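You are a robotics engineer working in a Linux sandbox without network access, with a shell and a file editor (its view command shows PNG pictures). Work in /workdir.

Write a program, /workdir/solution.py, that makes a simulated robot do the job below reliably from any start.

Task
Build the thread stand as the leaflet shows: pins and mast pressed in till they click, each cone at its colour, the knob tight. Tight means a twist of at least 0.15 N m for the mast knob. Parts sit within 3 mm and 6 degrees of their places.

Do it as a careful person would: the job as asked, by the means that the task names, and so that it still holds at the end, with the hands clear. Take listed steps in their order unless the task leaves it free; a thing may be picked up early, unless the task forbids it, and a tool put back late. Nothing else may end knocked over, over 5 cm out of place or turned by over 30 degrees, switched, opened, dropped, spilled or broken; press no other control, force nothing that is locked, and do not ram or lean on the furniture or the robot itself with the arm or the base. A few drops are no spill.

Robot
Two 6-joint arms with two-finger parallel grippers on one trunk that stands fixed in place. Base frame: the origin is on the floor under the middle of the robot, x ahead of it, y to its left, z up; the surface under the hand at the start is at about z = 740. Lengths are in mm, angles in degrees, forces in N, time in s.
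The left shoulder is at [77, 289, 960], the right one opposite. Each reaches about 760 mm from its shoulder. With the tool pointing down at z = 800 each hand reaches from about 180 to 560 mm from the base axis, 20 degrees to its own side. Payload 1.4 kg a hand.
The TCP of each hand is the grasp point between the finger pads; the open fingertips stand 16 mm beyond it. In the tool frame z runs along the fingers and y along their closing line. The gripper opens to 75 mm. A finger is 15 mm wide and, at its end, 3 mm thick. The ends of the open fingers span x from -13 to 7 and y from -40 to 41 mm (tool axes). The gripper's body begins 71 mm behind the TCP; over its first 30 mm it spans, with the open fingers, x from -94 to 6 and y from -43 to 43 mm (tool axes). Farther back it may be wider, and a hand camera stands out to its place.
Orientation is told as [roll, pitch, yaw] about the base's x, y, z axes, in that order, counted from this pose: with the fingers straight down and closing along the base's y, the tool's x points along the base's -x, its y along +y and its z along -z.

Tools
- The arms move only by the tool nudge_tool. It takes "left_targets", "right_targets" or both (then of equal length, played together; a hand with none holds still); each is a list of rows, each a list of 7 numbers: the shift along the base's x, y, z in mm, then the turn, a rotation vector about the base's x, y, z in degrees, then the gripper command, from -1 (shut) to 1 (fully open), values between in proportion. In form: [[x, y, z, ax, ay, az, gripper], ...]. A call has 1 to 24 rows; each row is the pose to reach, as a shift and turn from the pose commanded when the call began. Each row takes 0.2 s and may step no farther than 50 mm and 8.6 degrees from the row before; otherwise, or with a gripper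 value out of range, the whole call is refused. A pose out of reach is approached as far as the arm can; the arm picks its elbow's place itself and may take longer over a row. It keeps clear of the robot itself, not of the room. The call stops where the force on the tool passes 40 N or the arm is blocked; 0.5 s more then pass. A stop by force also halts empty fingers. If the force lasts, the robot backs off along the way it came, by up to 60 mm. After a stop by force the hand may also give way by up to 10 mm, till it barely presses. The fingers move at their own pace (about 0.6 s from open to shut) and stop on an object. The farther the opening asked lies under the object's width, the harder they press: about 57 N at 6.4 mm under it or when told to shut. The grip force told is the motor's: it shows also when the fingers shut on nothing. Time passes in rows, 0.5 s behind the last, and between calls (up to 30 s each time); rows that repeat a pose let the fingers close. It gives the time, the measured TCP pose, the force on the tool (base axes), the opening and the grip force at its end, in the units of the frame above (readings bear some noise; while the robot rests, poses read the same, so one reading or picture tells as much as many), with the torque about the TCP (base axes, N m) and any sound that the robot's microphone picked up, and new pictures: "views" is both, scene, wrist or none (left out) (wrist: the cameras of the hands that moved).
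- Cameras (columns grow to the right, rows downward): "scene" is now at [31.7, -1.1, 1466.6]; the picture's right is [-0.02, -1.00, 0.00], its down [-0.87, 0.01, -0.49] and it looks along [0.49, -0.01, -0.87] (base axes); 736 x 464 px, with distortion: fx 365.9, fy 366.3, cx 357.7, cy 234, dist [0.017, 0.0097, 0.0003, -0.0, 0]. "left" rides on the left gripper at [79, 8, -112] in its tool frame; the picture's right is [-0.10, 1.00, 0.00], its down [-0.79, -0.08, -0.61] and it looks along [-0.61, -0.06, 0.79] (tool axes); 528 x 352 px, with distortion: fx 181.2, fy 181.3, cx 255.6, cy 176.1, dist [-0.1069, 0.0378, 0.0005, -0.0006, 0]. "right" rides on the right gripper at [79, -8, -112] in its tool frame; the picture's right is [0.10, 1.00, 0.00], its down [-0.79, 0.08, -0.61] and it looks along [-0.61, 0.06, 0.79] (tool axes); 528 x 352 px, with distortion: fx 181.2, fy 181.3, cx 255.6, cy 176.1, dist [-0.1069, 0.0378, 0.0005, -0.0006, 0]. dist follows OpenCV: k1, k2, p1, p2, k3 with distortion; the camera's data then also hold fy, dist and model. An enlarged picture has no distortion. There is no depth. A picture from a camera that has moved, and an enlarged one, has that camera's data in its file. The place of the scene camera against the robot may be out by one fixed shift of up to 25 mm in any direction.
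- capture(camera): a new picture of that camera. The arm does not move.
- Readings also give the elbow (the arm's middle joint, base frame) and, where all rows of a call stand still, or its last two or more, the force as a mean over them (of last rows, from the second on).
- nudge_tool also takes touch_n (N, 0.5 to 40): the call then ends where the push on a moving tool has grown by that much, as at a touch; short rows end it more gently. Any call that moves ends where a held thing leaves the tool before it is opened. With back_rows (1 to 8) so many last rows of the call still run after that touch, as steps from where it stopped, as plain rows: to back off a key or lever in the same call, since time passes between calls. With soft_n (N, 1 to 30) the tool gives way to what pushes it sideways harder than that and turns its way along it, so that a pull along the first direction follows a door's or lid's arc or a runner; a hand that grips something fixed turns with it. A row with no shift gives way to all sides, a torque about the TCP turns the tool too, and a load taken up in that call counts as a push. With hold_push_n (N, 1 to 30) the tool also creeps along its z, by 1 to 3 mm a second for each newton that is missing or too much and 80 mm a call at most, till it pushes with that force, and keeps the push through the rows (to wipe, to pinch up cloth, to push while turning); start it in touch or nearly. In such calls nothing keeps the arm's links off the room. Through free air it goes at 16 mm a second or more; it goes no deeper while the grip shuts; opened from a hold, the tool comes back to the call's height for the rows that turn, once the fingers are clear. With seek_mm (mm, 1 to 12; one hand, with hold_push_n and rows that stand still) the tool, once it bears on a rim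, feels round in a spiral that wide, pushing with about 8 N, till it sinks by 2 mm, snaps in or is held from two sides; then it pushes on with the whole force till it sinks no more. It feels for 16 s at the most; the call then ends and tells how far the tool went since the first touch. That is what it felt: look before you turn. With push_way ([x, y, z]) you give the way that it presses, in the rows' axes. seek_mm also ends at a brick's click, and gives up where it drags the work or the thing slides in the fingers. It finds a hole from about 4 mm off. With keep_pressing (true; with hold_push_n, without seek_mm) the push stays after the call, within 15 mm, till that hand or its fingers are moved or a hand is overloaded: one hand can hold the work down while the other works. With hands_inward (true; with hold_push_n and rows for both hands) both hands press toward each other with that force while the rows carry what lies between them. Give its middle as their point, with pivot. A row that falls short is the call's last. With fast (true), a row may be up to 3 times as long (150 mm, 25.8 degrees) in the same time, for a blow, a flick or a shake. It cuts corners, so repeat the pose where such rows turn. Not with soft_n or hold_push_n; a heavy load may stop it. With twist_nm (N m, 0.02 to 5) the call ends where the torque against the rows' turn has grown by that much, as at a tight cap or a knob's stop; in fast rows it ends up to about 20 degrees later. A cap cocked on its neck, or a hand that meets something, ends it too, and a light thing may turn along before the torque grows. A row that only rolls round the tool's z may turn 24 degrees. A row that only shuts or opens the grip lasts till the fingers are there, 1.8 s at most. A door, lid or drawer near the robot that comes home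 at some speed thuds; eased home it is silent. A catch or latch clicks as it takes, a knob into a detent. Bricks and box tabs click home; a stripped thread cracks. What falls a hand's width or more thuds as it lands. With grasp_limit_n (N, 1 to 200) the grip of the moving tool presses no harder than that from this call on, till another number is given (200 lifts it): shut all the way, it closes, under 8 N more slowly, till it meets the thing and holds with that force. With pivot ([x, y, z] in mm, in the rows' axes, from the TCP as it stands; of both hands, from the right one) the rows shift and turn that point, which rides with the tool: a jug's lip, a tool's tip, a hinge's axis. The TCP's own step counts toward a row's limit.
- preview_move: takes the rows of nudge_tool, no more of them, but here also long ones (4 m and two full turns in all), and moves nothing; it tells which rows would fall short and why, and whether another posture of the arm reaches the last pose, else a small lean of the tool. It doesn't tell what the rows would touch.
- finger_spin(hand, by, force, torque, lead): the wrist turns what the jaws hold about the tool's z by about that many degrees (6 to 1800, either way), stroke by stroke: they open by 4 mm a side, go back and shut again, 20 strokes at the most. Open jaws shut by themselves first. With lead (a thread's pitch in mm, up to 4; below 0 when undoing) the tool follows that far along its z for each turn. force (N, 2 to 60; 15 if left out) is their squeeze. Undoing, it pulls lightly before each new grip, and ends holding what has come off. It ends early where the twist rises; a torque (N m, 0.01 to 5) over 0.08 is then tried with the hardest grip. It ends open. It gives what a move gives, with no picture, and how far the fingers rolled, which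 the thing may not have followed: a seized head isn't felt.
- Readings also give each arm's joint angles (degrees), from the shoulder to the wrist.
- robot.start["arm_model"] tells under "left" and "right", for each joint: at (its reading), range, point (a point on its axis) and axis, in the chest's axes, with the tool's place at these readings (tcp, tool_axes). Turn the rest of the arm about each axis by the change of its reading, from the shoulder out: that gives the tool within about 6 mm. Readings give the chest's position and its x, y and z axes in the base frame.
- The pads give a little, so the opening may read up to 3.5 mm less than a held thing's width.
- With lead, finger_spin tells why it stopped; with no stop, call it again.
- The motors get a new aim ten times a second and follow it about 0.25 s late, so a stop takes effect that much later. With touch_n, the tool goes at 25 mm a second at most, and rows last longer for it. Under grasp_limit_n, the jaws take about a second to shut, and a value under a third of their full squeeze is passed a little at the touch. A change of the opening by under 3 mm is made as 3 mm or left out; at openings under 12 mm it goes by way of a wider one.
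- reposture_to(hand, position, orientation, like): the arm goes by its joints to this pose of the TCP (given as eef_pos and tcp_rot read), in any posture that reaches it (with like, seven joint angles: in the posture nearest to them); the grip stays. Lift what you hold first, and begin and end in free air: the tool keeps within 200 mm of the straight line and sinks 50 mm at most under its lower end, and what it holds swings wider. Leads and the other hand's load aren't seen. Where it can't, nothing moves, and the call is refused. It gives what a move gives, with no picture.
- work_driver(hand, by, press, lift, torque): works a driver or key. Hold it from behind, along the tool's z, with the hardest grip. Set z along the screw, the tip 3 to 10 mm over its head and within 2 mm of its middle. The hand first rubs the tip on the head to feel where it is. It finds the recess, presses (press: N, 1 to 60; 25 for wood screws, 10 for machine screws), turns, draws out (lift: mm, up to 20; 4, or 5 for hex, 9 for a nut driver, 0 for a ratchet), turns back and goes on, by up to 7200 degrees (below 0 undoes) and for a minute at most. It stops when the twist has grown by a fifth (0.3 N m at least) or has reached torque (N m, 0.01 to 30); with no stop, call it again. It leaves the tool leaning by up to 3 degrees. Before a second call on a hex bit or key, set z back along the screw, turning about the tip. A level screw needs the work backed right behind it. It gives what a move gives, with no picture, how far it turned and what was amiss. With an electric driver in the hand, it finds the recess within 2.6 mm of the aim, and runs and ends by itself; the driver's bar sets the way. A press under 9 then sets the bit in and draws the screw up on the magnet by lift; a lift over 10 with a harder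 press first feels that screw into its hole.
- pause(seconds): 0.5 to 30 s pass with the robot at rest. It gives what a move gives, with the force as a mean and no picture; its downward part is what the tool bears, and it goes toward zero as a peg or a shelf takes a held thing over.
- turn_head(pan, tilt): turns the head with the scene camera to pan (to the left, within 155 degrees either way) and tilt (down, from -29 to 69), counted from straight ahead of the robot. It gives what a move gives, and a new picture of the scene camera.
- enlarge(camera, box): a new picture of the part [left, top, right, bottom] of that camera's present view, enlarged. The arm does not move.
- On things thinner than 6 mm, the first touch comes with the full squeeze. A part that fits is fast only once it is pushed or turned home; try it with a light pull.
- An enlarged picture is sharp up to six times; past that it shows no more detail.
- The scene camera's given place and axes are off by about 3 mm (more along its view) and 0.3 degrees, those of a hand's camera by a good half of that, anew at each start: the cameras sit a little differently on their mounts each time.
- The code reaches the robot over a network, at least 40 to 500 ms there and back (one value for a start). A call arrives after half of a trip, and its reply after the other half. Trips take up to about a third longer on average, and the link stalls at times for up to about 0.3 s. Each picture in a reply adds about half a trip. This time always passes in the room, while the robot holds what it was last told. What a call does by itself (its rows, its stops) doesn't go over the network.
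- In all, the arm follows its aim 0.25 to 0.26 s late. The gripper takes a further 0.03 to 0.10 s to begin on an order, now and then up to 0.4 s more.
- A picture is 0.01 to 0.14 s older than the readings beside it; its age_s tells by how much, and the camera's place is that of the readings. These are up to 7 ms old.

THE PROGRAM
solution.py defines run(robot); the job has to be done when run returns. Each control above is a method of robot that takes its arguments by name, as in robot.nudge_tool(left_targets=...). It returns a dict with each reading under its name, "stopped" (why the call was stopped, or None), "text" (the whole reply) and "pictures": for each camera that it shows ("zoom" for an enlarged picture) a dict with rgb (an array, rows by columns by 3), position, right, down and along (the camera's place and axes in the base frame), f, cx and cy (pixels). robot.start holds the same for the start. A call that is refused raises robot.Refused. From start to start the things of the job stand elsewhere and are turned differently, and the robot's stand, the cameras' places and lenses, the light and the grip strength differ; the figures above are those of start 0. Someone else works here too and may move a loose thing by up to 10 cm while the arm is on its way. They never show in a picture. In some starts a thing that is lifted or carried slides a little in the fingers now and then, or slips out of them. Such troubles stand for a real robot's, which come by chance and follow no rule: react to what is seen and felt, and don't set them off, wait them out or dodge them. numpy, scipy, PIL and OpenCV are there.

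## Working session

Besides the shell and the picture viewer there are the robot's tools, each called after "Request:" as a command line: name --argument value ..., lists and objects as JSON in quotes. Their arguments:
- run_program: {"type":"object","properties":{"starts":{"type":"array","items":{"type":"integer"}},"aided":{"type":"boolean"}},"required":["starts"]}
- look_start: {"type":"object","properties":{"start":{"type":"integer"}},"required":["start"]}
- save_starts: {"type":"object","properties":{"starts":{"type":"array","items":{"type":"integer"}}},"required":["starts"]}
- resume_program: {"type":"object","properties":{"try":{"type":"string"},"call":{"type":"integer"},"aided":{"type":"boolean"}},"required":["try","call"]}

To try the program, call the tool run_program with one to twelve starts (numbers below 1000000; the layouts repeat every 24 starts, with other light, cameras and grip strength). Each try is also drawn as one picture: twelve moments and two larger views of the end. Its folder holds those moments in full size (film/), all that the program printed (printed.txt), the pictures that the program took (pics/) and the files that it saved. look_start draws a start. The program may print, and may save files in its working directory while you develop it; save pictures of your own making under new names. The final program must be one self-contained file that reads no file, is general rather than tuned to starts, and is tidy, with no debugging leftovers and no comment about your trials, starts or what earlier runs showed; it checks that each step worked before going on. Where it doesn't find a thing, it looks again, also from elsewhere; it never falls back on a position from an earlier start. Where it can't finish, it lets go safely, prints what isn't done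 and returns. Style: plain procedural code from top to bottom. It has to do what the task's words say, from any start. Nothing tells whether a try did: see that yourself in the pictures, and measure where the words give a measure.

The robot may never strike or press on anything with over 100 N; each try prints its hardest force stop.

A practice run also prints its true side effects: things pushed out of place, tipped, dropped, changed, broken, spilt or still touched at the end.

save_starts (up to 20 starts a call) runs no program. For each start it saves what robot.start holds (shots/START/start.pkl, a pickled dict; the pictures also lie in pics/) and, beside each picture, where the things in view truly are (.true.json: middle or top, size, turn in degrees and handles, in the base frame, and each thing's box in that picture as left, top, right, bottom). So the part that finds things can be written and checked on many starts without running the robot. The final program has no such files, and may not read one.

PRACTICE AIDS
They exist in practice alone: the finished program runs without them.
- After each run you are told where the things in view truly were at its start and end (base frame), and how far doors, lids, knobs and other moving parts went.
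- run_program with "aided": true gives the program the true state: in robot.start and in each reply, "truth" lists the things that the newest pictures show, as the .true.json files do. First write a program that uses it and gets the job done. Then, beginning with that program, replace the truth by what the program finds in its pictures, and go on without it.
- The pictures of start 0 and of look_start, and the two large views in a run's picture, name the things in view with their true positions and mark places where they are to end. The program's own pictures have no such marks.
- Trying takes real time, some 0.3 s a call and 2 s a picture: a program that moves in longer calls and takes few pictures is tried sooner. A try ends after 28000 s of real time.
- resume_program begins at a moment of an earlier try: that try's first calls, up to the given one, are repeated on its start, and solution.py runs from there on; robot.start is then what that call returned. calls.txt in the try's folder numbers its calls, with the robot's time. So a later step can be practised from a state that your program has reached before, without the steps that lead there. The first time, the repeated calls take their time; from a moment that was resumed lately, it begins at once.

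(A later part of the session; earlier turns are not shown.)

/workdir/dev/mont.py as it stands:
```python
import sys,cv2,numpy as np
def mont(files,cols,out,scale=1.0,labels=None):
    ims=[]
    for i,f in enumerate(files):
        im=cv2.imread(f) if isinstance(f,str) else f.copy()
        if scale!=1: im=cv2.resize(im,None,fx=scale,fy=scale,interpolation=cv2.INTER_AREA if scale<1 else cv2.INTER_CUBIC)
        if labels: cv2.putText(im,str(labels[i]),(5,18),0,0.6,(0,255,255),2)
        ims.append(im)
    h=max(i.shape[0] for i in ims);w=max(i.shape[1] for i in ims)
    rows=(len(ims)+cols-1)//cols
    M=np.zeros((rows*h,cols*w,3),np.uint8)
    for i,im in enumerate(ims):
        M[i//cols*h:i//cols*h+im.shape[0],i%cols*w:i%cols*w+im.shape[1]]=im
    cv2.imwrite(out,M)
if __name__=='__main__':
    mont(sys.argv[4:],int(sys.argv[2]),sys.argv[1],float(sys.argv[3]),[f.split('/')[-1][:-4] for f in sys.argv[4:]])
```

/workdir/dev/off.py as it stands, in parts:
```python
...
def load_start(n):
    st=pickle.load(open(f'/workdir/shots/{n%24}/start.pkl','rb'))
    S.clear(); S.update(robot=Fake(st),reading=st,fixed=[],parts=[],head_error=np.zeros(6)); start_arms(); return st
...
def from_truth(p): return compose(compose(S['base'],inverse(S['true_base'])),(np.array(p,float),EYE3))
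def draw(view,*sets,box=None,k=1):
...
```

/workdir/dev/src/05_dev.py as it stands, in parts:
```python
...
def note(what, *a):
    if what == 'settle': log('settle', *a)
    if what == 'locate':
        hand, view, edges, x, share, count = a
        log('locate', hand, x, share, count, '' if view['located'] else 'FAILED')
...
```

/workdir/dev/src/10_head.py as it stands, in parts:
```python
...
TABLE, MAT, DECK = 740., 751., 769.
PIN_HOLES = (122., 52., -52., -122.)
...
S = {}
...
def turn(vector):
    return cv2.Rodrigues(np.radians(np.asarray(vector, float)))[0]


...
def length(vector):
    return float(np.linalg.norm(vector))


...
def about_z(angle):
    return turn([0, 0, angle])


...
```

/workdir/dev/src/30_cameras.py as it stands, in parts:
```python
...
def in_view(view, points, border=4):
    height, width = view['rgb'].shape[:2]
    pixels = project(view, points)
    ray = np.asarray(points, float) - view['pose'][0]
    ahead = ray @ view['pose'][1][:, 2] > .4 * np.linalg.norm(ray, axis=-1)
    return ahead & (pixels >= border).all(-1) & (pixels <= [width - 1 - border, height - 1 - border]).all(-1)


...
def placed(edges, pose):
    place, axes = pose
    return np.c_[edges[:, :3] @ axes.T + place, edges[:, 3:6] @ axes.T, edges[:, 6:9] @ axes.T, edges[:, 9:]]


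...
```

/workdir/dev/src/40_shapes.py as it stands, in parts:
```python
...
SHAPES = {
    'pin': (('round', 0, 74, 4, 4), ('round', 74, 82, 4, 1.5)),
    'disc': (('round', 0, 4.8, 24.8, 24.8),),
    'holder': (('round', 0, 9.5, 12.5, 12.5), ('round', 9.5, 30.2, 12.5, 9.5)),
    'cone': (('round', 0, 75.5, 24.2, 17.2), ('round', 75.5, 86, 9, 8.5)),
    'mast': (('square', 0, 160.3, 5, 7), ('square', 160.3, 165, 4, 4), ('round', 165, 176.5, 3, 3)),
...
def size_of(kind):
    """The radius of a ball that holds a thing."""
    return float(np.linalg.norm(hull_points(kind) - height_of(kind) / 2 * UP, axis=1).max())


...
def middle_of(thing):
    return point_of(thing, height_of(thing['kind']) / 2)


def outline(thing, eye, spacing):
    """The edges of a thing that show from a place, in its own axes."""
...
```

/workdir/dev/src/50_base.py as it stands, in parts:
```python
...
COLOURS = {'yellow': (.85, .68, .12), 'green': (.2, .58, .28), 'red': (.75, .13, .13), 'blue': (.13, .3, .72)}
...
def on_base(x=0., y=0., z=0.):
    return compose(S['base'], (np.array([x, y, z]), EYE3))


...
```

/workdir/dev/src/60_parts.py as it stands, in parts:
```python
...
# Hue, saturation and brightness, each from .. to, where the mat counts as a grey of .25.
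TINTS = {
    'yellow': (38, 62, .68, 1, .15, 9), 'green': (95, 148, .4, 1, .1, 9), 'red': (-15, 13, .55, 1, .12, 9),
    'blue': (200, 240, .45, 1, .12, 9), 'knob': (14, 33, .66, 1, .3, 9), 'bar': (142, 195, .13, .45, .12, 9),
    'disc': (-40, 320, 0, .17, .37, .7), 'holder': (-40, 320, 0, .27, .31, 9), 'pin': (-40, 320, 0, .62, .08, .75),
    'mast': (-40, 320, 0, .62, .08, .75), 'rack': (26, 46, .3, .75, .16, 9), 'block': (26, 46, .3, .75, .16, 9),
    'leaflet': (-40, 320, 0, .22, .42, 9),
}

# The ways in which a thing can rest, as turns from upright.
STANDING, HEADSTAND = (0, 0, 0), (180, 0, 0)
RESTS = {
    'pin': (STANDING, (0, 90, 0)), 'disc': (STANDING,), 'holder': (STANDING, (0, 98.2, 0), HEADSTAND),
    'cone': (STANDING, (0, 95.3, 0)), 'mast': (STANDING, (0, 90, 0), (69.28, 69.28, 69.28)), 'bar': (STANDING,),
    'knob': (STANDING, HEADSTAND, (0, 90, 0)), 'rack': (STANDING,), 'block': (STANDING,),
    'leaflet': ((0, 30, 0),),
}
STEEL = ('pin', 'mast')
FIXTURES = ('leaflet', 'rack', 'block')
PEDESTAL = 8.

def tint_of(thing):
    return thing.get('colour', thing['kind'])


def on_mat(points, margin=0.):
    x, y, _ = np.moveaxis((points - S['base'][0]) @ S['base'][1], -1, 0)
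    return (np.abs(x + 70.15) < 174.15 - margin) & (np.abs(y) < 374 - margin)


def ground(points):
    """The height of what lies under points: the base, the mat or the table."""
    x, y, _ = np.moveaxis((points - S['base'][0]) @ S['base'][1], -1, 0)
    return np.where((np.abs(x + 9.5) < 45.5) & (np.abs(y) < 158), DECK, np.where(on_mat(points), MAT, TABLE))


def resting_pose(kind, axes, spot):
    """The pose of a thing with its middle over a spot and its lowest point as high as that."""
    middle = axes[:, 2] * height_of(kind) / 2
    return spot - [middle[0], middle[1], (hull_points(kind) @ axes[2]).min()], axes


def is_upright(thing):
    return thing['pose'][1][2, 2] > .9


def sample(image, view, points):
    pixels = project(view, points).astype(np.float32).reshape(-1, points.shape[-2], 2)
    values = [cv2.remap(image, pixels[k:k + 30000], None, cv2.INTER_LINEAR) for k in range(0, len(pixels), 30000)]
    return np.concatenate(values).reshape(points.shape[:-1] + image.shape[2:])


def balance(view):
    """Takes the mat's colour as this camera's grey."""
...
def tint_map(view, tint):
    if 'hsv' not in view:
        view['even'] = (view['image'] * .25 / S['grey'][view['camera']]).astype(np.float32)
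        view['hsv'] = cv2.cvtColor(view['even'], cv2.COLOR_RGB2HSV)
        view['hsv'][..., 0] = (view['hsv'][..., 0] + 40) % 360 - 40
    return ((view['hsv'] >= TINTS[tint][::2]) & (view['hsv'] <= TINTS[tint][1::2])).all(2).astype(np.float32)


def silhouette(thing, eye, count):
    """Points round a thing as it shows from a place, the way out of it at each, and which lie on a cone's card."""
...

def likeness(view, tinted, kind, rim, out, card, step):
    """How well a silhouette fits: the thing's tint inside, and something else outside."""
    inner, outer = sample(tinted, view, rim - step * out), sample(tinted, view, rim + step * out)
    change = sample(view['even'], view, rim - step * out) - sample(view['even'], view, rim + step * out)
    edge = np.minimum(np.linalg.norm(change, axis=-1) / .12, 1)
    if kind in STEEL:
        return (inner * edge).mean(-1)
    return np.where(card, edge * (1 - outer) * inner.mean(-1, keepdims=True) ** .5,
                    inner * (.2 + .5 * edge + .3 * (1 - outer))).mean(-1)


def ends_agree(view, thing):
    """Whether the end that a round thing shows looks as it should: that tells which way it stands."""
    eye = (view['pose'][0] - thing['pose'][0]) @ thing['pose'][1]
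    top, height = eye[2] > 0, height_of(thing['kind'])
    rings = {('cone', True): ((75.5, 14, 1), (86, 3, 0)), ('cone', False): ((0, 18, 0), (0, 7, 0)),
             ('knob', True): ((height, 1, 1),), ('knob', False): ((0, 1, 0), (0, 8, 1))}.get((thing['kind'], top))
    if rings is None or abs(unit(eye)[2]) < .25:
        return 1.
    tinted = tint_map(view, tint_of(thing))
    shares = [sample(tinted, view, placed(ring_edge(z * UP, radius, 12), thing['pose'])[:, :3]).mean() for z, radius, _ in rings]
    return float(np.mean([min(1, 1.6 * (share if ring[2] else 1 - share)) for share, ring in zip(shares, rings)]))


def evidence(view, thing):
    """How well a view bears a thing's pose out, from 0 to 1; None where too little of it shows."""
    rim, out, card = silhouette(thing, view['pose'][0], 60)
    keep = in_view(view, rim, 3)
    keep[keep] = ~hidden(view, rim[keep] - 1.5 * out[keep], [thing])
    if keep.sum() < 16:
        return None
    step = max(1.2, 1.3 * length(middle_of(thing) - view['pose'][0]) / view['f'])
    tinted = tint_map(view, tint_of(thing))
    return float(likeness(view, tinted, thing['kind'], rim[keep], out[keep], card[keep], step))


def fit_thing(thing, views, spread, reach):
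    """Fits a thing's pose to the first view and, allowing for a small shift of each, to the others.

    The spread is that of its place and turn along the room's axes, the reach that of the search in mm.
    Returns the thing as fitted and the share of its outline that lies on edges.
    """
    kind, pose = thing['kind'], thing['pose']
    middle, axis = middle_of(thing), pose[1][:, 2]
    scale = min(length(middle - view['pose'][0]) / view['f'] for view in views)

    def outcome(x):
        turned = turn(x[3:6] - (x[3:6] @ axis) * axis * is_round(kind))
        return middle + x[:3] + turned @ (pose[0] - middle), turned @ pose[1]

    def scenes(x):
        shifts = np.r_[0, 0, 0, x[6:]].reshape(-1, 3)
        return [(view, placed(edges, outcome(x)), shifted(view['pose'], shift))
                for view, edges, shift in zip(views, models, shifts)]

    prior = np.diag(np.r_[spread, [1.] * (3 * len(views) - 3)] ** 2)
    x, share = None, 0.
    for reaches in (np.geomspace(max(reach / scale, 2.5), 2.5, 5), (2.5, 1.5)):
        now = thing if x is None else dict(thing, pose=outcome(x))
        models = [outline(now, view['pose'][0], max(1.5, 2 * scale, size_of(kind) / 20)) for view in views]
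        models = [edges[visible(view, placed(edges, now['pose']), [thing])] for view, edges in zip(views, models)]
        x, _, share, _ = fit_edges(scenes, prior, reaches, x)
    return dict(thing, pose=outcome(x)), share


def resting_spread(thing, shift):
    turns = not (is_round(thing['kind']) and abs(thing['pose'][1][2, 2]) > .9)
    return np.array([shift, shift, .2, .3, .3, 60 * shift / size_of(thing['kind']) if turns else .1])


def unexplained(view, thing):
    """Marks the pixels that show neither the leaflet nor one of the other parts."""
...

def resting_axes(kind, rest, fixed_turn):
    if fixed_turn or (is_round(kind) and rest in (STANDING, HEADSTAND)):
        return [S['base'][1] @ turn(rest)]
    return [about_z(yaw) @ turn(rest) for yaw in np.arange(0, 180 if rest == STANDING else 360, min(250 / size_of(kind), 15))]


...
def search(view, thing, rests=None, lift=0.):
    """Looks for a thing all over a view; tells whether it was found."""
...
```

```bash
cd /workdir/dev; cat >> off.py <<'E'
def revive(v):
    v=dict(v); v['image']=cv2.GaussianBlur(v['rgb'].astype(np.float32)/255,(0,0),.6); return v
def over(n):
    load_start(n); d=pickle.load(open(f'/workdir/runs/011_start{n}/over.pkl','rb')); S.update(d['S']); S['grey']={}
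    d['whole']=revive(d['whole']); d['over']=revive(d['over']); d['close']=[(t,revive(v)) for t,v in d['close']]; balance(d['over']); return d
E
cat > d5.py <<'E'
from off import *
import time
ims=[]
for n in map(int,sys.argv[1:]):
    d=over(n); V=d['over']
    S['parts']=[dict(kind='leaflet',pose=None)]+[dict(kind='cone',colour=c,pose=None) for c in COLOURS]+[dict(kind=k,pose=None) for k in ['knob','bar']+['disc']*4+['rack','block','mast']+['pin']*4+['holder']*4]
    T=[(t,from_truth(t['centre'])[0]) for t in d['truth']]; E=[]; o=[]; t0=time.time()
    for p in S['parts']:
        k=p['kind']
        ok=search(d['whole'] if k=='leaflet' else V,p,(STANDING,) if k in STEEL else None,PEDESTAL if k in('disc','bar') else 0)
        if not ok: o.append(f'{k} LOST'); continue
        m=middle_of(p); t,c=min(T,key=lambda e:length(e[1]-m)); tl=round(np.degrees(np.arccos(p['pose'][1][2,2])))
        if k=='pin': c=min([on_base(55,-212.5-45*j,23)[0] for j in range(4)],key=lambda c:length(c-m)); t=dict(name='pin',tilt=0)
        if k=='mast': c=on_base(-190,-310,70.2)[0]; t=dict(name='mast',tilt=0)
        o.append(f"{tint_of(p)[:3]} {p['score']:.2f} "+(f"e{length(m-c):.0f}"+(' TILT' if abs(tl-t['tilt'])>5 else '') if k in t['name'] else ''))
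        E.append(placed(outline(p,V['pose'][0],5),p['pose']))
    print(n,round(time.time()-t0),'s;',', '.join(o))
    ims.append(draw(V,np.vstack(E)))
mont(ims,2,'a.png')
E
python3 d5.py 1 7 14 15 17 19 20 21
```

```text
1 8 s; lea 1.12 , yel 0.64 e1, gre 0.67 e2, red 0.86 e1, blu 0.86 e1, kno 0.91 , bar 0.79 e0, dis 1.03 e1, dis 1.01 e1, dis 1.09 e1, dis 0.99 e1, rac 1.01 , blo 0.96 , mas 0.81 e11, pin 1.07 e1, pin 1.01 e1, pin 0.97 e1, pin 0.95 e1, hol 1.11 e0, hol 1.11 e0, hol 1.11 e1, hol 1.09 e1
7 8 s; lea 1.08 , yel 0.84 e1, gre 0.78 e1, red 0.95 e1, blu 0.69 e1, kno 0.96 , bar 0.80 e0, dis 1.04 e1, dis 0.95 e1, dis 0.95 e1, dis 0.92 e1, rac 1.00 , blo 0.97 , mas 0.79 e18, pin 1.06 e4, pin 0.99 e4, pin 0.93 e3, pin 0.95 e1, hol 1.08 e0, hol 1.02 e1, hol 0.99 e1, hol 0.95 e0
14 10 s; lea 1.11 , yel 0.72 e1, gre 0.78 e1, red 0.89 e1, cone LOST, kno 0.60 , bar 0.79 e1, dis 0.93 e1, dis 0.91 e1, dis 0.90 e1, dis 0.88 e1, rac 0.91 , blo 0.88 , mas 0.82 e6, pin 0.99 e1, pin 0.96 e2, pin 0.95 e2, pin 0.93 e2, hol 1.10 e0, hol 1.08 e1, hol 1.03 e0, hol 0.99 e1
15 13 s; leaflet LOST, yel 0.77 e1, gre 0.76 e2, red 0.88 e1, blu 0.82 e1, kno 0.96 , bar 0.81 e0, dis 1.03 e1, dis 1.07 e1, dis 1.02 e1, dis 0.99 e1, rac 0.99 , blo 0.89 , mas 0.80 e13, pin 1.02 e1, pin 1.02 e2, pin 0.94 e1, pin 0.89 e2, hol 1.11 e0, hol 1.10 e0, hol 1.05 e1, hol 0.79 
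17 8 s; lea 1.11 , yel 0.86 e1, gre 0.86 e2, red 0.89 e1, blu 0.88 e14, kno 0.95 , bar 0.81 e1, dis 0.97 e1, dis 1.02 e1, dis 0.96 e1, dis 1.10 e1, rac 0.95 , blo 0.93 , mas 0.84 e6, pin 1.02 e1, pin 1.00 e1, pin 0.97 e1, pin 0.90 e1, hol 1.11 e1, hol 1.11 e0, hol 1.10 e1, hol 1.09 e13
19 8 s; lea 1.12 , yel 0.86 e1, gre 0.76 e2, red 0.90 e1, blu 0.87 e1, kno 0.71 , bar 0.77 e0, dis 1.02 e1, dis 0.99 e1, dis 0.97 e1, dis 0.95 e1, rac 0.97 , blo 1.00 , mas 0.99 e0, pin 1.07 e2, pin 1.00 e3, pin 0.95 e4, pin 0.95 e1, hol 1.11 e1, hol 1.11 e1, hol 1.11 e0, hol 0.98 e1
20 9 s; lea 1.12 , yel 0.64 e1, gre 0.79 e1, red 0.84 e1, blu 0.68 e11, kno 0.91 , bar 0.76 e1, dis 1.03 e1, dis 1.05 e1, dis 1.02 e1, dis 0.98 e1, rac 0.97 , blo 0.87 , mas 0.94 e1, pin 1.02 e3, pin 0.98 e2, pin 0.98 e0, pin 0.88 e1, hol 1.04 e0, hol 1.04 e1, hol 1.02 e1, hol 0.65 
21 15 s; lea 1.11 , cone LOST, gre 0.73 e1, red 0.67 e1, blu 0.73 e1, kno 0.76 , bar 0.71 e1, dis 0.99 e1, dis 0.98 e1, dis 0.97 e1, dis 0.95 e1, rac 0.95 , blo 0.93 , mas 0.99 e0, pin 1.05 e2, pin 0.98 e2, pin 0.95 e2, pin 0.92 e2, hol 1.11 e0, hol 1.08 e1, hol 1.01 e0, hol 0.99 e0
```

View /workdir/dev/a.png

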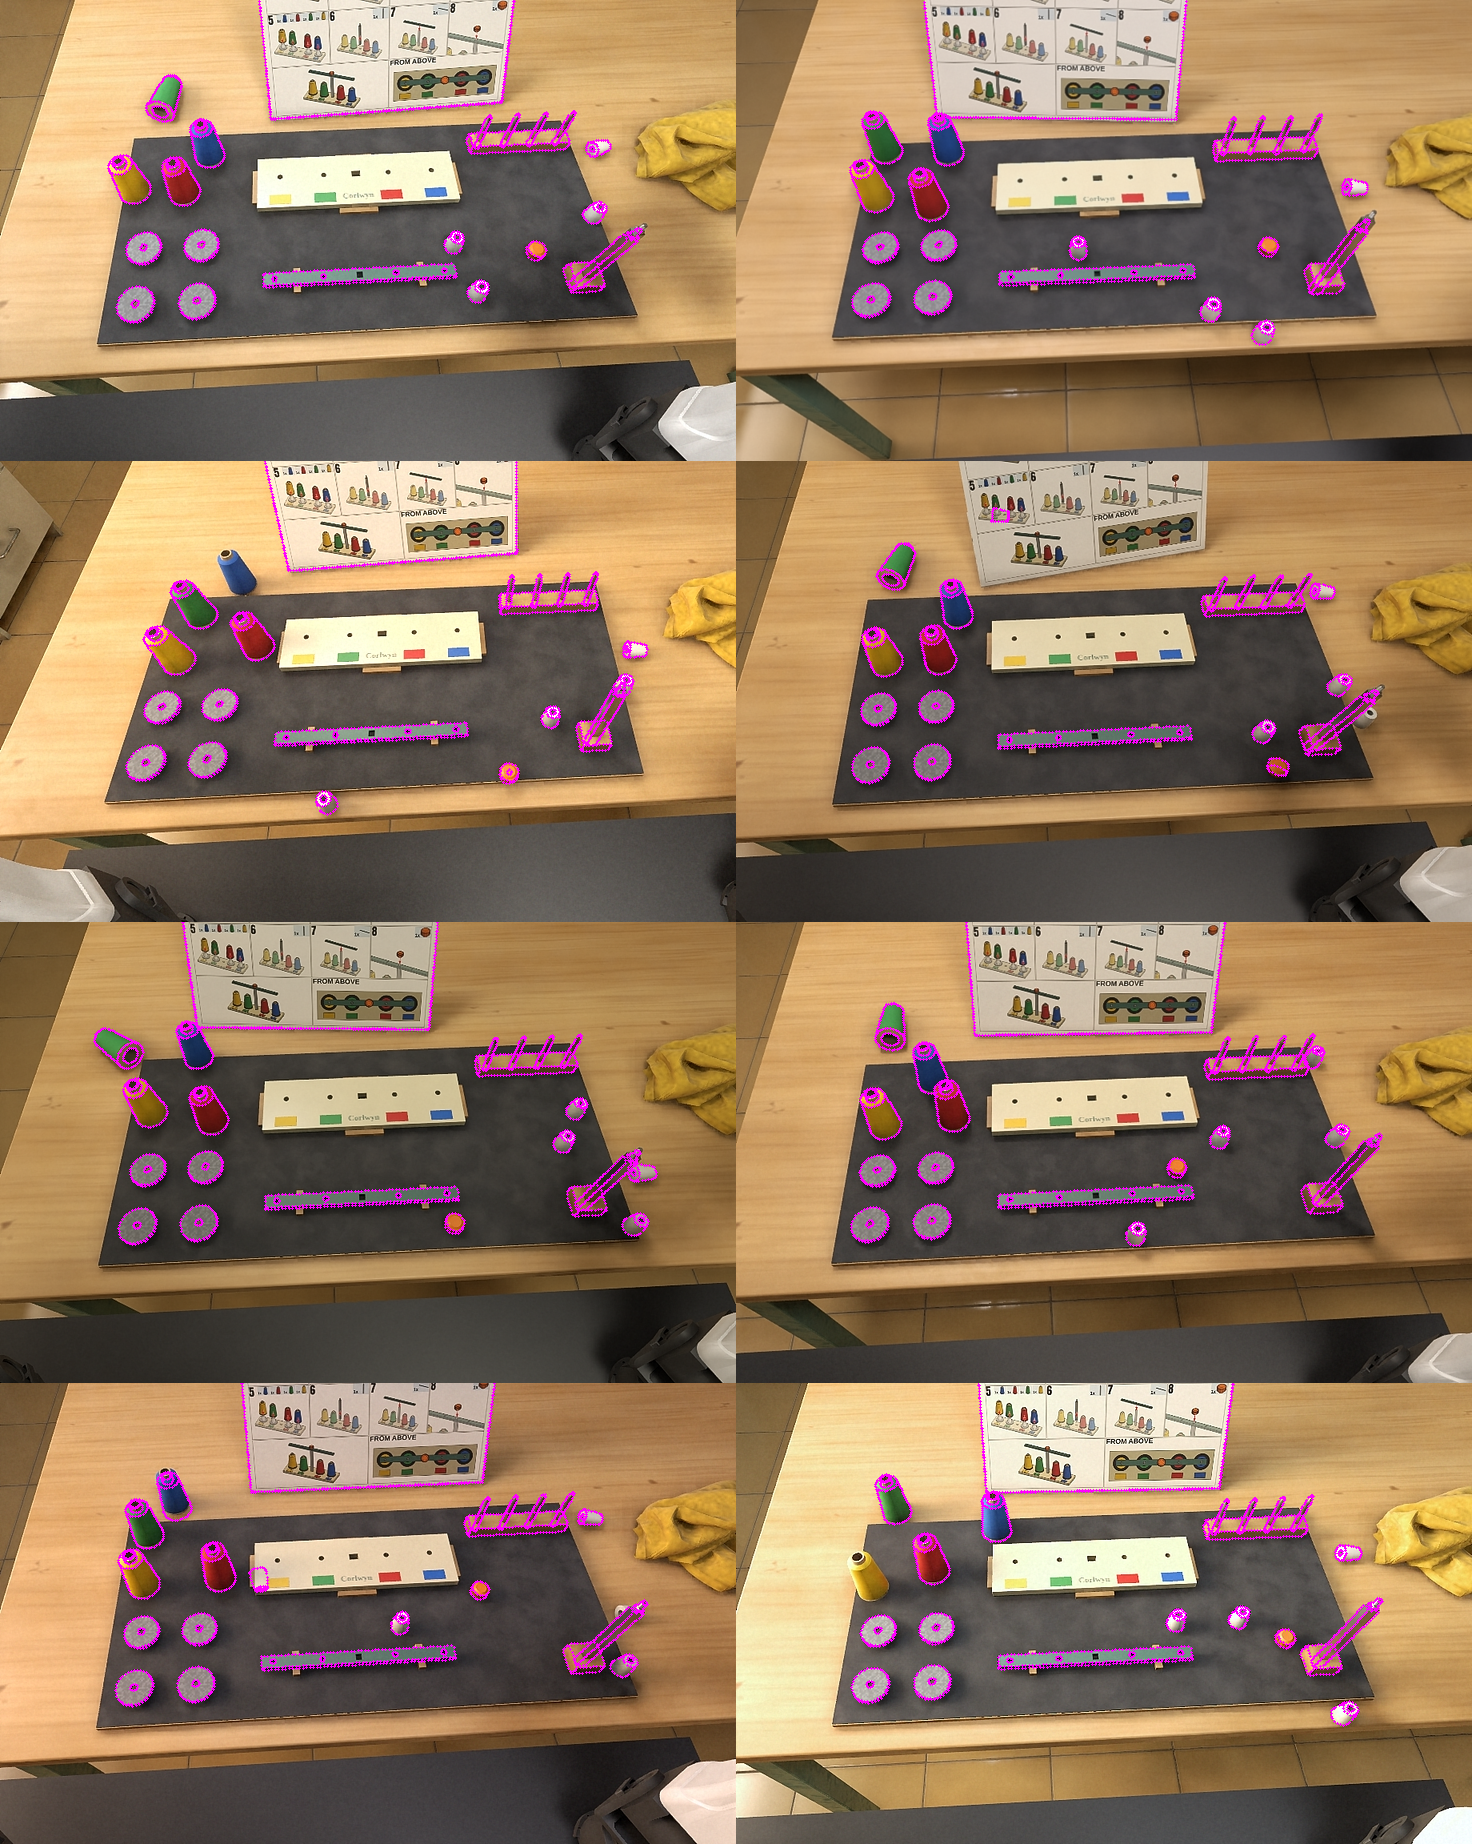

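```bash
cd /workdir/dev; python3 - <<'E'
p='src/60_parts.py'; s=open(p).read()
a=s.index("TINTS = {"); b=s.index("# The ways in")
s=s[:a]+'''TINTS = {
    'yellow': ((38, 62, .68, 1, .15, 9), (42, 62, .45, 1, .15, 9)), 'green': ((90, 150, .24, 1, .1, 9),),
    'red': ((-18, 13, .4, 1, .12, 9),), 'blue': ((200, 240, .24, 1, .12, 9),),
    'knob': ((12, 33, .66, 1, .22, 9), (12, 38, .66, 1, .6, 9), (12, 29, .5, 1, .4, 9)),
    'bar': ((138, 195, .11, .5, .1, 9),), 'disc': ((-40, 320, 0, .17, .37, .72),),
    'holder': ((-40, 320, 0, .27, .31, 9),), 'pin': ((-40, 320, 0, .62, .08, .75),),
    'mast': ((-40, 320, 0, .62, .08, .75),), 'rack': ((26, 46, .3, .75, .16, 9),),
    'block': ((26, 46, .3, .75, .16, 9),), 'leaflet': ((-40, 320, 0, .22, .42, 9),),
}

'''+s[b:]
s=s.replace('''    return ((view['hsv'] >= TINTS[tint][::2]) & (view['hsv'] <= TINTS[tint][1::2])).all(2).astype(np.float32)
''','''    masks = [cv2.inRange(view['hsv'], np.float32(limits[::2]), np.float32(limits[1::2])) for limits in TINTS[tint]]
    return (np.max(masks, 0) > 0).astype(np.float32)
''')
a=s.index("def ground("); b=s.index("def resting_pose")
s=s[:a]+'''def ground(points, width=0.):
    """The height of what a thing of that half width would rest on at points: the base, the mat or the table."""
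    x, y, _ = np.moveaxis((points - S['base'][0]) @ S['base'][1], -1, 0)
    on_deck = (np.abs(x + 9.5) < 45.5) & (np.abs(y) < 158)
    return np.where(on_deck, DECK, np.where(on_mat(points, -width), MAT, TABLE))


def fixture(kind):
    return next(thing for thing in S['fixed'] if thing['kind'] == kind)


'''+s[b:]
a=s.index("def likeness("); b=s.index("def ends_agree")
s=s[:a]+'''def likeness(view, tinted, kind, rim, out, card, step):
    """How well each point of a silhouette fits: the thing's tint inside, and something else outside."""
    inner, outer = sample(tinted, view, rim - 1.3 * step * out), sample(tinted, view, rim + step * out)
    change = sample(view['even'], view, rim - step * out) - sample(view['even'], view, rim + step * out)
    edge = np.minimum(np.linalg.norm(change, axis=-1) / .12, 1)
    if kind in STEEL:
        return inner * edge
    return np.where(card, edge * (1 - outer) * inner.mean(-1, keepdims=True) ** .5,
                    inner * (.2 + .5 * edge + .3 * (1 - outer)))


'''+s[b:]
s=s.replace("card[keep], step))","card[keep], step).mean())")
a=s.index("def resting_axes(")
s=s[:a]+'''def resting_axes(kind, rest):
    if kind == 'leaflet':
        yaws = np.arange(-24, 25, 2.)
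    elif kind in FIXTURES or (kind != 'bar' and rest in (STANDING, HEADSTAND)):
        yaws = [0.]
    else:
        yaws = np.arange(0, 180 if kind == 'bar' else 360, min(250 / size_of(kind), 15))
    return [S['base'][1] @ about_z(yaw) @ turn(rest) for yaw in yaws]


def sockets(kind):
    """Where the foot of a pin or of the mast can be while it stands: in its holder or in the base."""
    stand = fixture('rack' if kind == 'pin' else 'block')['pose']
    spots = [on_base(0, y, z)[0] for y in (PIN_HOLES if kind == 'pin' else (0,)) for z in (-SOCKET, 5 - SOCKET)]
    if stand is not None:
        spots += [stand[0] + y * stand[1][:, 1] for y in (np.arange(-75, 76) if kind == 'pin' else (0,))]
    return np.array(spots)


def candidates(view, thing, rests, lift):
    """The likeliest poses of a thing in a view, best first and well apart."""
    kind, eye = thing['kind'], view['pose'][0]
    pace = 7. if kind == 'leaflet' else 2.5
    free = unexplained(view, thing)
    tinted = tint_map(view, tint_of(thing)) * free
    blur = 1.2 * pace * view['f'] / length(S['base'][0] - eye)
    near = cv2.GaussianBlur(tinted, (0, 0), blur) + .2 * cv2.GaussianBlur(1 - free, (0, 0), blur)
    if kind in STEEL:
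        detail = np.abs(view['even'] - cv2.GaussianBlur(view['even'], (0, 0), blur)).sum(2)
        near *= cv2.GaussianBlur(detail, (0, 0), blur) > .03
    x, y = np.meshgrid(np.arange(-340, 300, pace), np.arange(-560, 560, pace))
    grid = np.stack([x.ravel(), y.ravel(), 0 * x.ravel()], 1) @ S['base'][1].T + S['base'][0]
    grid[:, 2] = TABLE if kind == 'leaflet' else ground(grid, .8 * SHAPES[kind][0][3]) + lift * on_mat(grid)
    found = []
    for rest in rests:
        spots = grid[grid[:, 2] == MAT] if kind in ('rack', 'block') else grid
        if kind in STEEL and rest == STANDING:
            spots = sockets(kind)
        else:
            middle = middle_of(dict(kind=kind, pose=resting_pose(kind, turn(rest), np.zeros(3))))
            spots = spots[sample(near, view, (spots + middle)[:, None])[:, 0] > .25]
        spots = spots[in_view(view, spots + [0, 0, 10])]
        cells = spots[:, 0] // 110 * 100 + spots[:, 1] // 110
        for cell in np.unique(cells):
            here = spots[cells == cell]
            for axes in resting_axes(kind, rest):
                rim, out, card = silhouette(dict(kind=kind, pose=resting_pose(kind, axes, here.mean(0))), eye, 36)
                rims = rim + (here - here.mean(0))[:, None]
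                shown = sample(free, view, rims - pace * out)
                scores = (likeness(view, tinted, kind, rims, out, card, .8 * pace) * shown).sum(1) / (.7 * shown + .3).sum(1)
                for _ in range(3 if kind == 'pin' else 1):
                    best = scores.argmax()
                    found.append((scores[best], rest, resting_pose(kind, axes, here[best])))
                    scores[np.linalg.norm(here - here[best], axis=1) < 20] = 0
    chosen = []
    for score, rest, pose in sorted(found, key=lambda entry: -entry[0]):
        if score > .3 and not any(rest == r and length(pose[0] - p[0]) < 15 for r, p in chosen):
            chosen.append((rest, pose))
    return [pose for _, pose in chosen[:6]]


def search(view, thing, rests=None, lift=0.):
    """Looks for a thing all over a view; returns how sure the find is, from 0 to about 1."""
    best = (0., None)
    for pose in candidates(view, thing, rests or RESTS[thing['kind']], lift):
        thing['pose'] = pose
        play = 8. if thing['kind'] == 'leaflet' else .6 if thing['kind'] in STEEL and is_upright(thing) else 3.
        thing['pose'], share = fit_thing(thing, [view], resting_spread(thing, play), 1.4 * play + 1)
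        score = (evidence(view, thing) or 0) + .4 * (share - .8) - .4 * (1 - ends_agree(view, thing))
        note('candidate', thing, score, share)  #DEV
        if score > max(best[0], .5):
            best = (score, thing['pose'])
    thing['pose'] = best[1]
    return best[0]
'''
s=s.replace("PEDESTAL = 8.","PEDESTAL, SOCKET = 8., 12.")
s=s.replace("Returns the thing as fitted and","Returns the pose and").replace("    return dict(thing, pose=outcome(x)), share","    return outcome(x), share")
open(p,'w').write(s)
E
cat > d5.py <<'E'
from off import *
import time
ims=[]
def desc(p,T,sc):
    k=p['kind']
    if not sc: return f'{tint_of(p)[:3]} LOST'
    m=middle_of(p); t,c=min(T,key=lambda e:length(e[1]-m)); tl=round(np.degrees(np.arccos(p['pose'][1][2,2])))
    if k=='pin': c=min([on_base(55,-212.5-45*j,23)[0] for j in range(4)],key=lambda c:length(c-m)); t=dict(name='pin',tilt=0)
    if k=='mast': c=on_base(-190,-310,70.2)[0]; t=dict(name='mast',tilt=0)
    return f"{tint_of(p)[:3]} {sc:.2f} "+(f"e{length(m-c):.0f}"+(' TILT' if abs(tl-t['tilt'])>5 else '') if k in t['name'] else f't{tl}')
for n in map(int,sys.argv[1:]):
    d=over(n); V=d['over']
    S['fixed']+=[dict(kind=k,pose=None) for k in FIXTURES]
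    S['parts']=[dict(kind='cone',colour=c,pose=None) for c in COLOURS]+[dict(kind=k,pose=None) for k in ['knob','bar']+['disc']*4+['mast']+['pin']*4+['holder']*4]
    T=[(t,from_truth(t['centre'])[0]) for t in d['truth']]; E=[]; o=[]; t0=time.time()
    for p in S['fixed'][3:]+S['parts']:
        k=p['kind']
        sc=search(d['whole'] if k=='leaflet' else V,p,(STANDING,) if k in STEEL else None,PEDESTAL if k in('disc','bar') else 0)
        o.append(desc(p,T,sc))
    print(n,round(time.time()-t0),'s;',', '.join(o)); o=[]
    for t,v in d['close']:
        if isinstance(t,dict):
            k=t['name'].split()[-1]; ps=[p for p in S['parts'] if p['kind']==k and tint_of(p) in t['name']]
            p=min(ps,key=lambda p:length(middle_of(p)-from_truth(t['centre'])[0]) if p['pose'] else 30)
        else: p=[p for p in S['parts'] if p['kind']==t.rstrip('s')][0]; k=p['kind']
        sc=search(v,p,(STANDING,) if k in STEEL else None); o.append(desc(p,T,sc))
        if sc and (k=='knob' or sc<.8): e=placed(outline(p,v['pose'][0],3),p['pose']); ims.append(draw(v,e,box=e[:,:3]))
    print('    close:',', '.join(o))
mont(ims,7,'a.png',.4)
E
python3 d5.py 1 7 14 15 17 19 20 21
```

```text
1 8 s; lea 1.07 t30, rac 0.97 t0, blo 0.92 t0, yel 0.91 e1, gre 0.85 e2, red 0.88 e1, blu 0.91 e1, kno 1.02 t0, bar 0.81 e1, dis 1.08 e1, dis 1.04 e1, dis 1.03 e1, dis 1.02 e1, mas 0.96 e1, pin 1.00 e1, pin 0.95 e1, pin 0.93 e1, pin 0.89 e1, hol 1.07 e0, hol 1.07 e0, hol 1.07 e1, hol 1.05 e1
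    close: hol 1.03 e0, yel 0.80 e1, hol 1.06 e0, gre 0.87 e2, hol 1.07 e0, red 0.81 e1, hol 0.99 e0, blu 0.85 e1, mas 0.95 e1, pin 0.98 e1, kno 0.91 t0
7 9 s; lea 1.06 t30, rac 0.96 t0, blo 0.93 t0, yel 0.97 e1, gre 0.90 e1, red 0.92 e1, blu 0.88 e1, kno 1.00 t0, bar 0.75 e0, dis 1.06 e1, dis 0.99 e1, dis 0.98 e1, dis 0.97 e1, mas 0.94 e1, pin 1.04 e1, pin 0.96 e1, pin 0.93 e1, pin 0.91 e1, hol 1.04 e0, hol 1.01 e1, hol 0.99 e1, hol 0.97 e0
    close: hol 0.77 e0, yel 0.86 e1, hol 1.07 e0, gre 0.87 e1, hol 0.92 e0, red 0.86 e1, hol 0.97 e0, blu 0.84 e1, mas 0.93 e0, pin 0.99 e1, kno 0.93 t0
14 12 s; lea 1.07 t30, rac 0.91 t0, blo 0.87 t0, yel 0.88 e1, gre 0.92 e1, red 0.94 e1, blu 0.94 e1, kno 0.70 t180, bar 0.82 e1, dis 0.98 e1, dis 0.97 e1, dis 0.97 e1, dis 0.95 e1, mas 0.86 e0, pin 0.93 e1, pin 0.93 e1, pin 0.91 e1, pin 0.77 e2, hol 1.06 e0, hol 1.04 e1, hol 1.02 e0, hol 0.98 e1
    close: hol 1.00 e1, yel 0.75 e1, hol 1.07 e1, gre 0.88 e1, hol 0.95 e0, red 0.86 e1, hol 1.07 e0, blu 0.86 e1, mas 0.86 e0, pin 0.97 e1, kno 0.74 t180
15 8 s; lea 1.08 t30, rac 0.94 t0, blo 0.87 t0, yel 0.91 e1, gre 0.84 e2, red 0.83 e1, blu 0.88 e1, kno 1.01 t0, bar 0.81 e0, dis 1.06 e1, dis 1.04 e1, dis 1.03 e1, dis 1.01 e1, mas 0.97 e1, pin 0.98 e1, pin 0.97 e2, pin 0.89 e1, pin 0.70 e3, hol 1.07 e0, hol 1.07 e0, hol 1.02 e1, hol 0.88 e0
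    close: hol 0.53 e1, yel 0.81 e1, hol 0.96 e0, gre 0.85 e2, hol 0.79 e1, red 0.78 e1, hol 1.07 e1, blu 0.85 e1, mas 0.92 e1, pin 0.94 e1, kno 0.89 t0
17 8 s; lea 1.07 t30, rac 0.92 t0, blo 0.88 t0, yel 0.96 e1, gre 0.83 e2, red 0.86 e1, blu 0.94 e1, kno 0.97 t0, bar 0.82 e1, dis 1.07 e1, dis 1.03 e1, dis 0.99 e1, dis 0.99 e1, mas 0.90 e1, pin 0.98 e1, pin 0.97 e1, pin 0.95 e1, pin 0.93 e1, hol 1.07 e1, hol 1.07 e0, hol 1.06 e1, hol 1.06 e0
    close: hol 1.08 e1, yel 0.87 e1, hol 1.00 e0, gre 0.82 e2, hol 1.07 e0, red 0.79 e1, hol 1.00 e0, blu 0.89 e1, mas 0.90 e0, pin 1.00 e1, kno 0.93 t0
19 7 s; lea 1.08 t30, rac 0.93 t0, blo 0.96 t0, yel 0.97 e1, gre 0.79 e2, red 0.89 e1, blu 0.91 e1, kno 0.94 t0, bar 0.78 e0, dis 1.02 e1, dis 1.01 e1, dis 1.01 e1, dis 1.00 e1, mas 0.98 e1, pin 1.00 e1, pin 0.96 e0, pin 0.94 e1, pin 0.87 e1, hol 1.07 e1, hol 1.07 e1, hol 1.07 e0, hol 1.03 e1
    close: hol 1.07 e0, yel 0.87 e1, hol 1.07 e0, gre 0.83 e2, hol 1.07 e1, red 0.81 e1, hol 1.05 e1, blu 0.89 e1, mas 0.92 e1, pin 0.99 e1, kno 0.89 t0
20 8 s; lea 1.08 t30, rac 0.93 t0, blo 0.84 t0, yel 0.81 e1, gre 0.87 e1, red 0.81 e1, blu 0.90 e1, kno 0.99 t0, bar 0.81 e1, dis 1.04 e1, dis 1.02 e1, dis 1.02 e1, dis 1.01 e1, mas 0.93 e0, pin 1.01 e1, pin 0.98 e0, pin 0.92 e0, pin 0.87 e1, hol 1.03 e0, hol 1.00 e1, hol 0.98 e1, hol 0.60 t98
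    close: hol 0.75 e1, yel 0.74 e1, hol 0.77 e0, gre 0.87 e1, hol 0.80 e1, red 0.82 e1, hol 0.94 e0, blu 0.88 e1, mas 0.85 e0, pin 1.00 e1, kno 0.93 t0
21 15 s; lea 1.05 t30, rac 0.92 t0, blo 0.91 t0, yel 0.57 e1, gre 0.90 e1, red 0.82 e1, blu 0.88 e1, kno 0.84 t0, bar 0.80 e1, dis 1.01 e1, dis 1.00 e1, dis 1.00 e1, dis 0.99 e1, mas 0.95 e1, pin 1.02 e1, pin 0.93 e1, pin 0.90 e1, pin 0.88 e1, hol 1.07 e0, hol 1.05 e1, hol 0.99 e0, hol 0.95 e0
    close: hol 0.82 e1, yel LOST, hol 0.95 e0, gre 0.81 e1, hol 1.07 e0, red 0.80 e1, hol 0.97 e0, blu 0.84 e1, mas 0.92 e1, pin 0.98 e2, kno 0.79 t0
```

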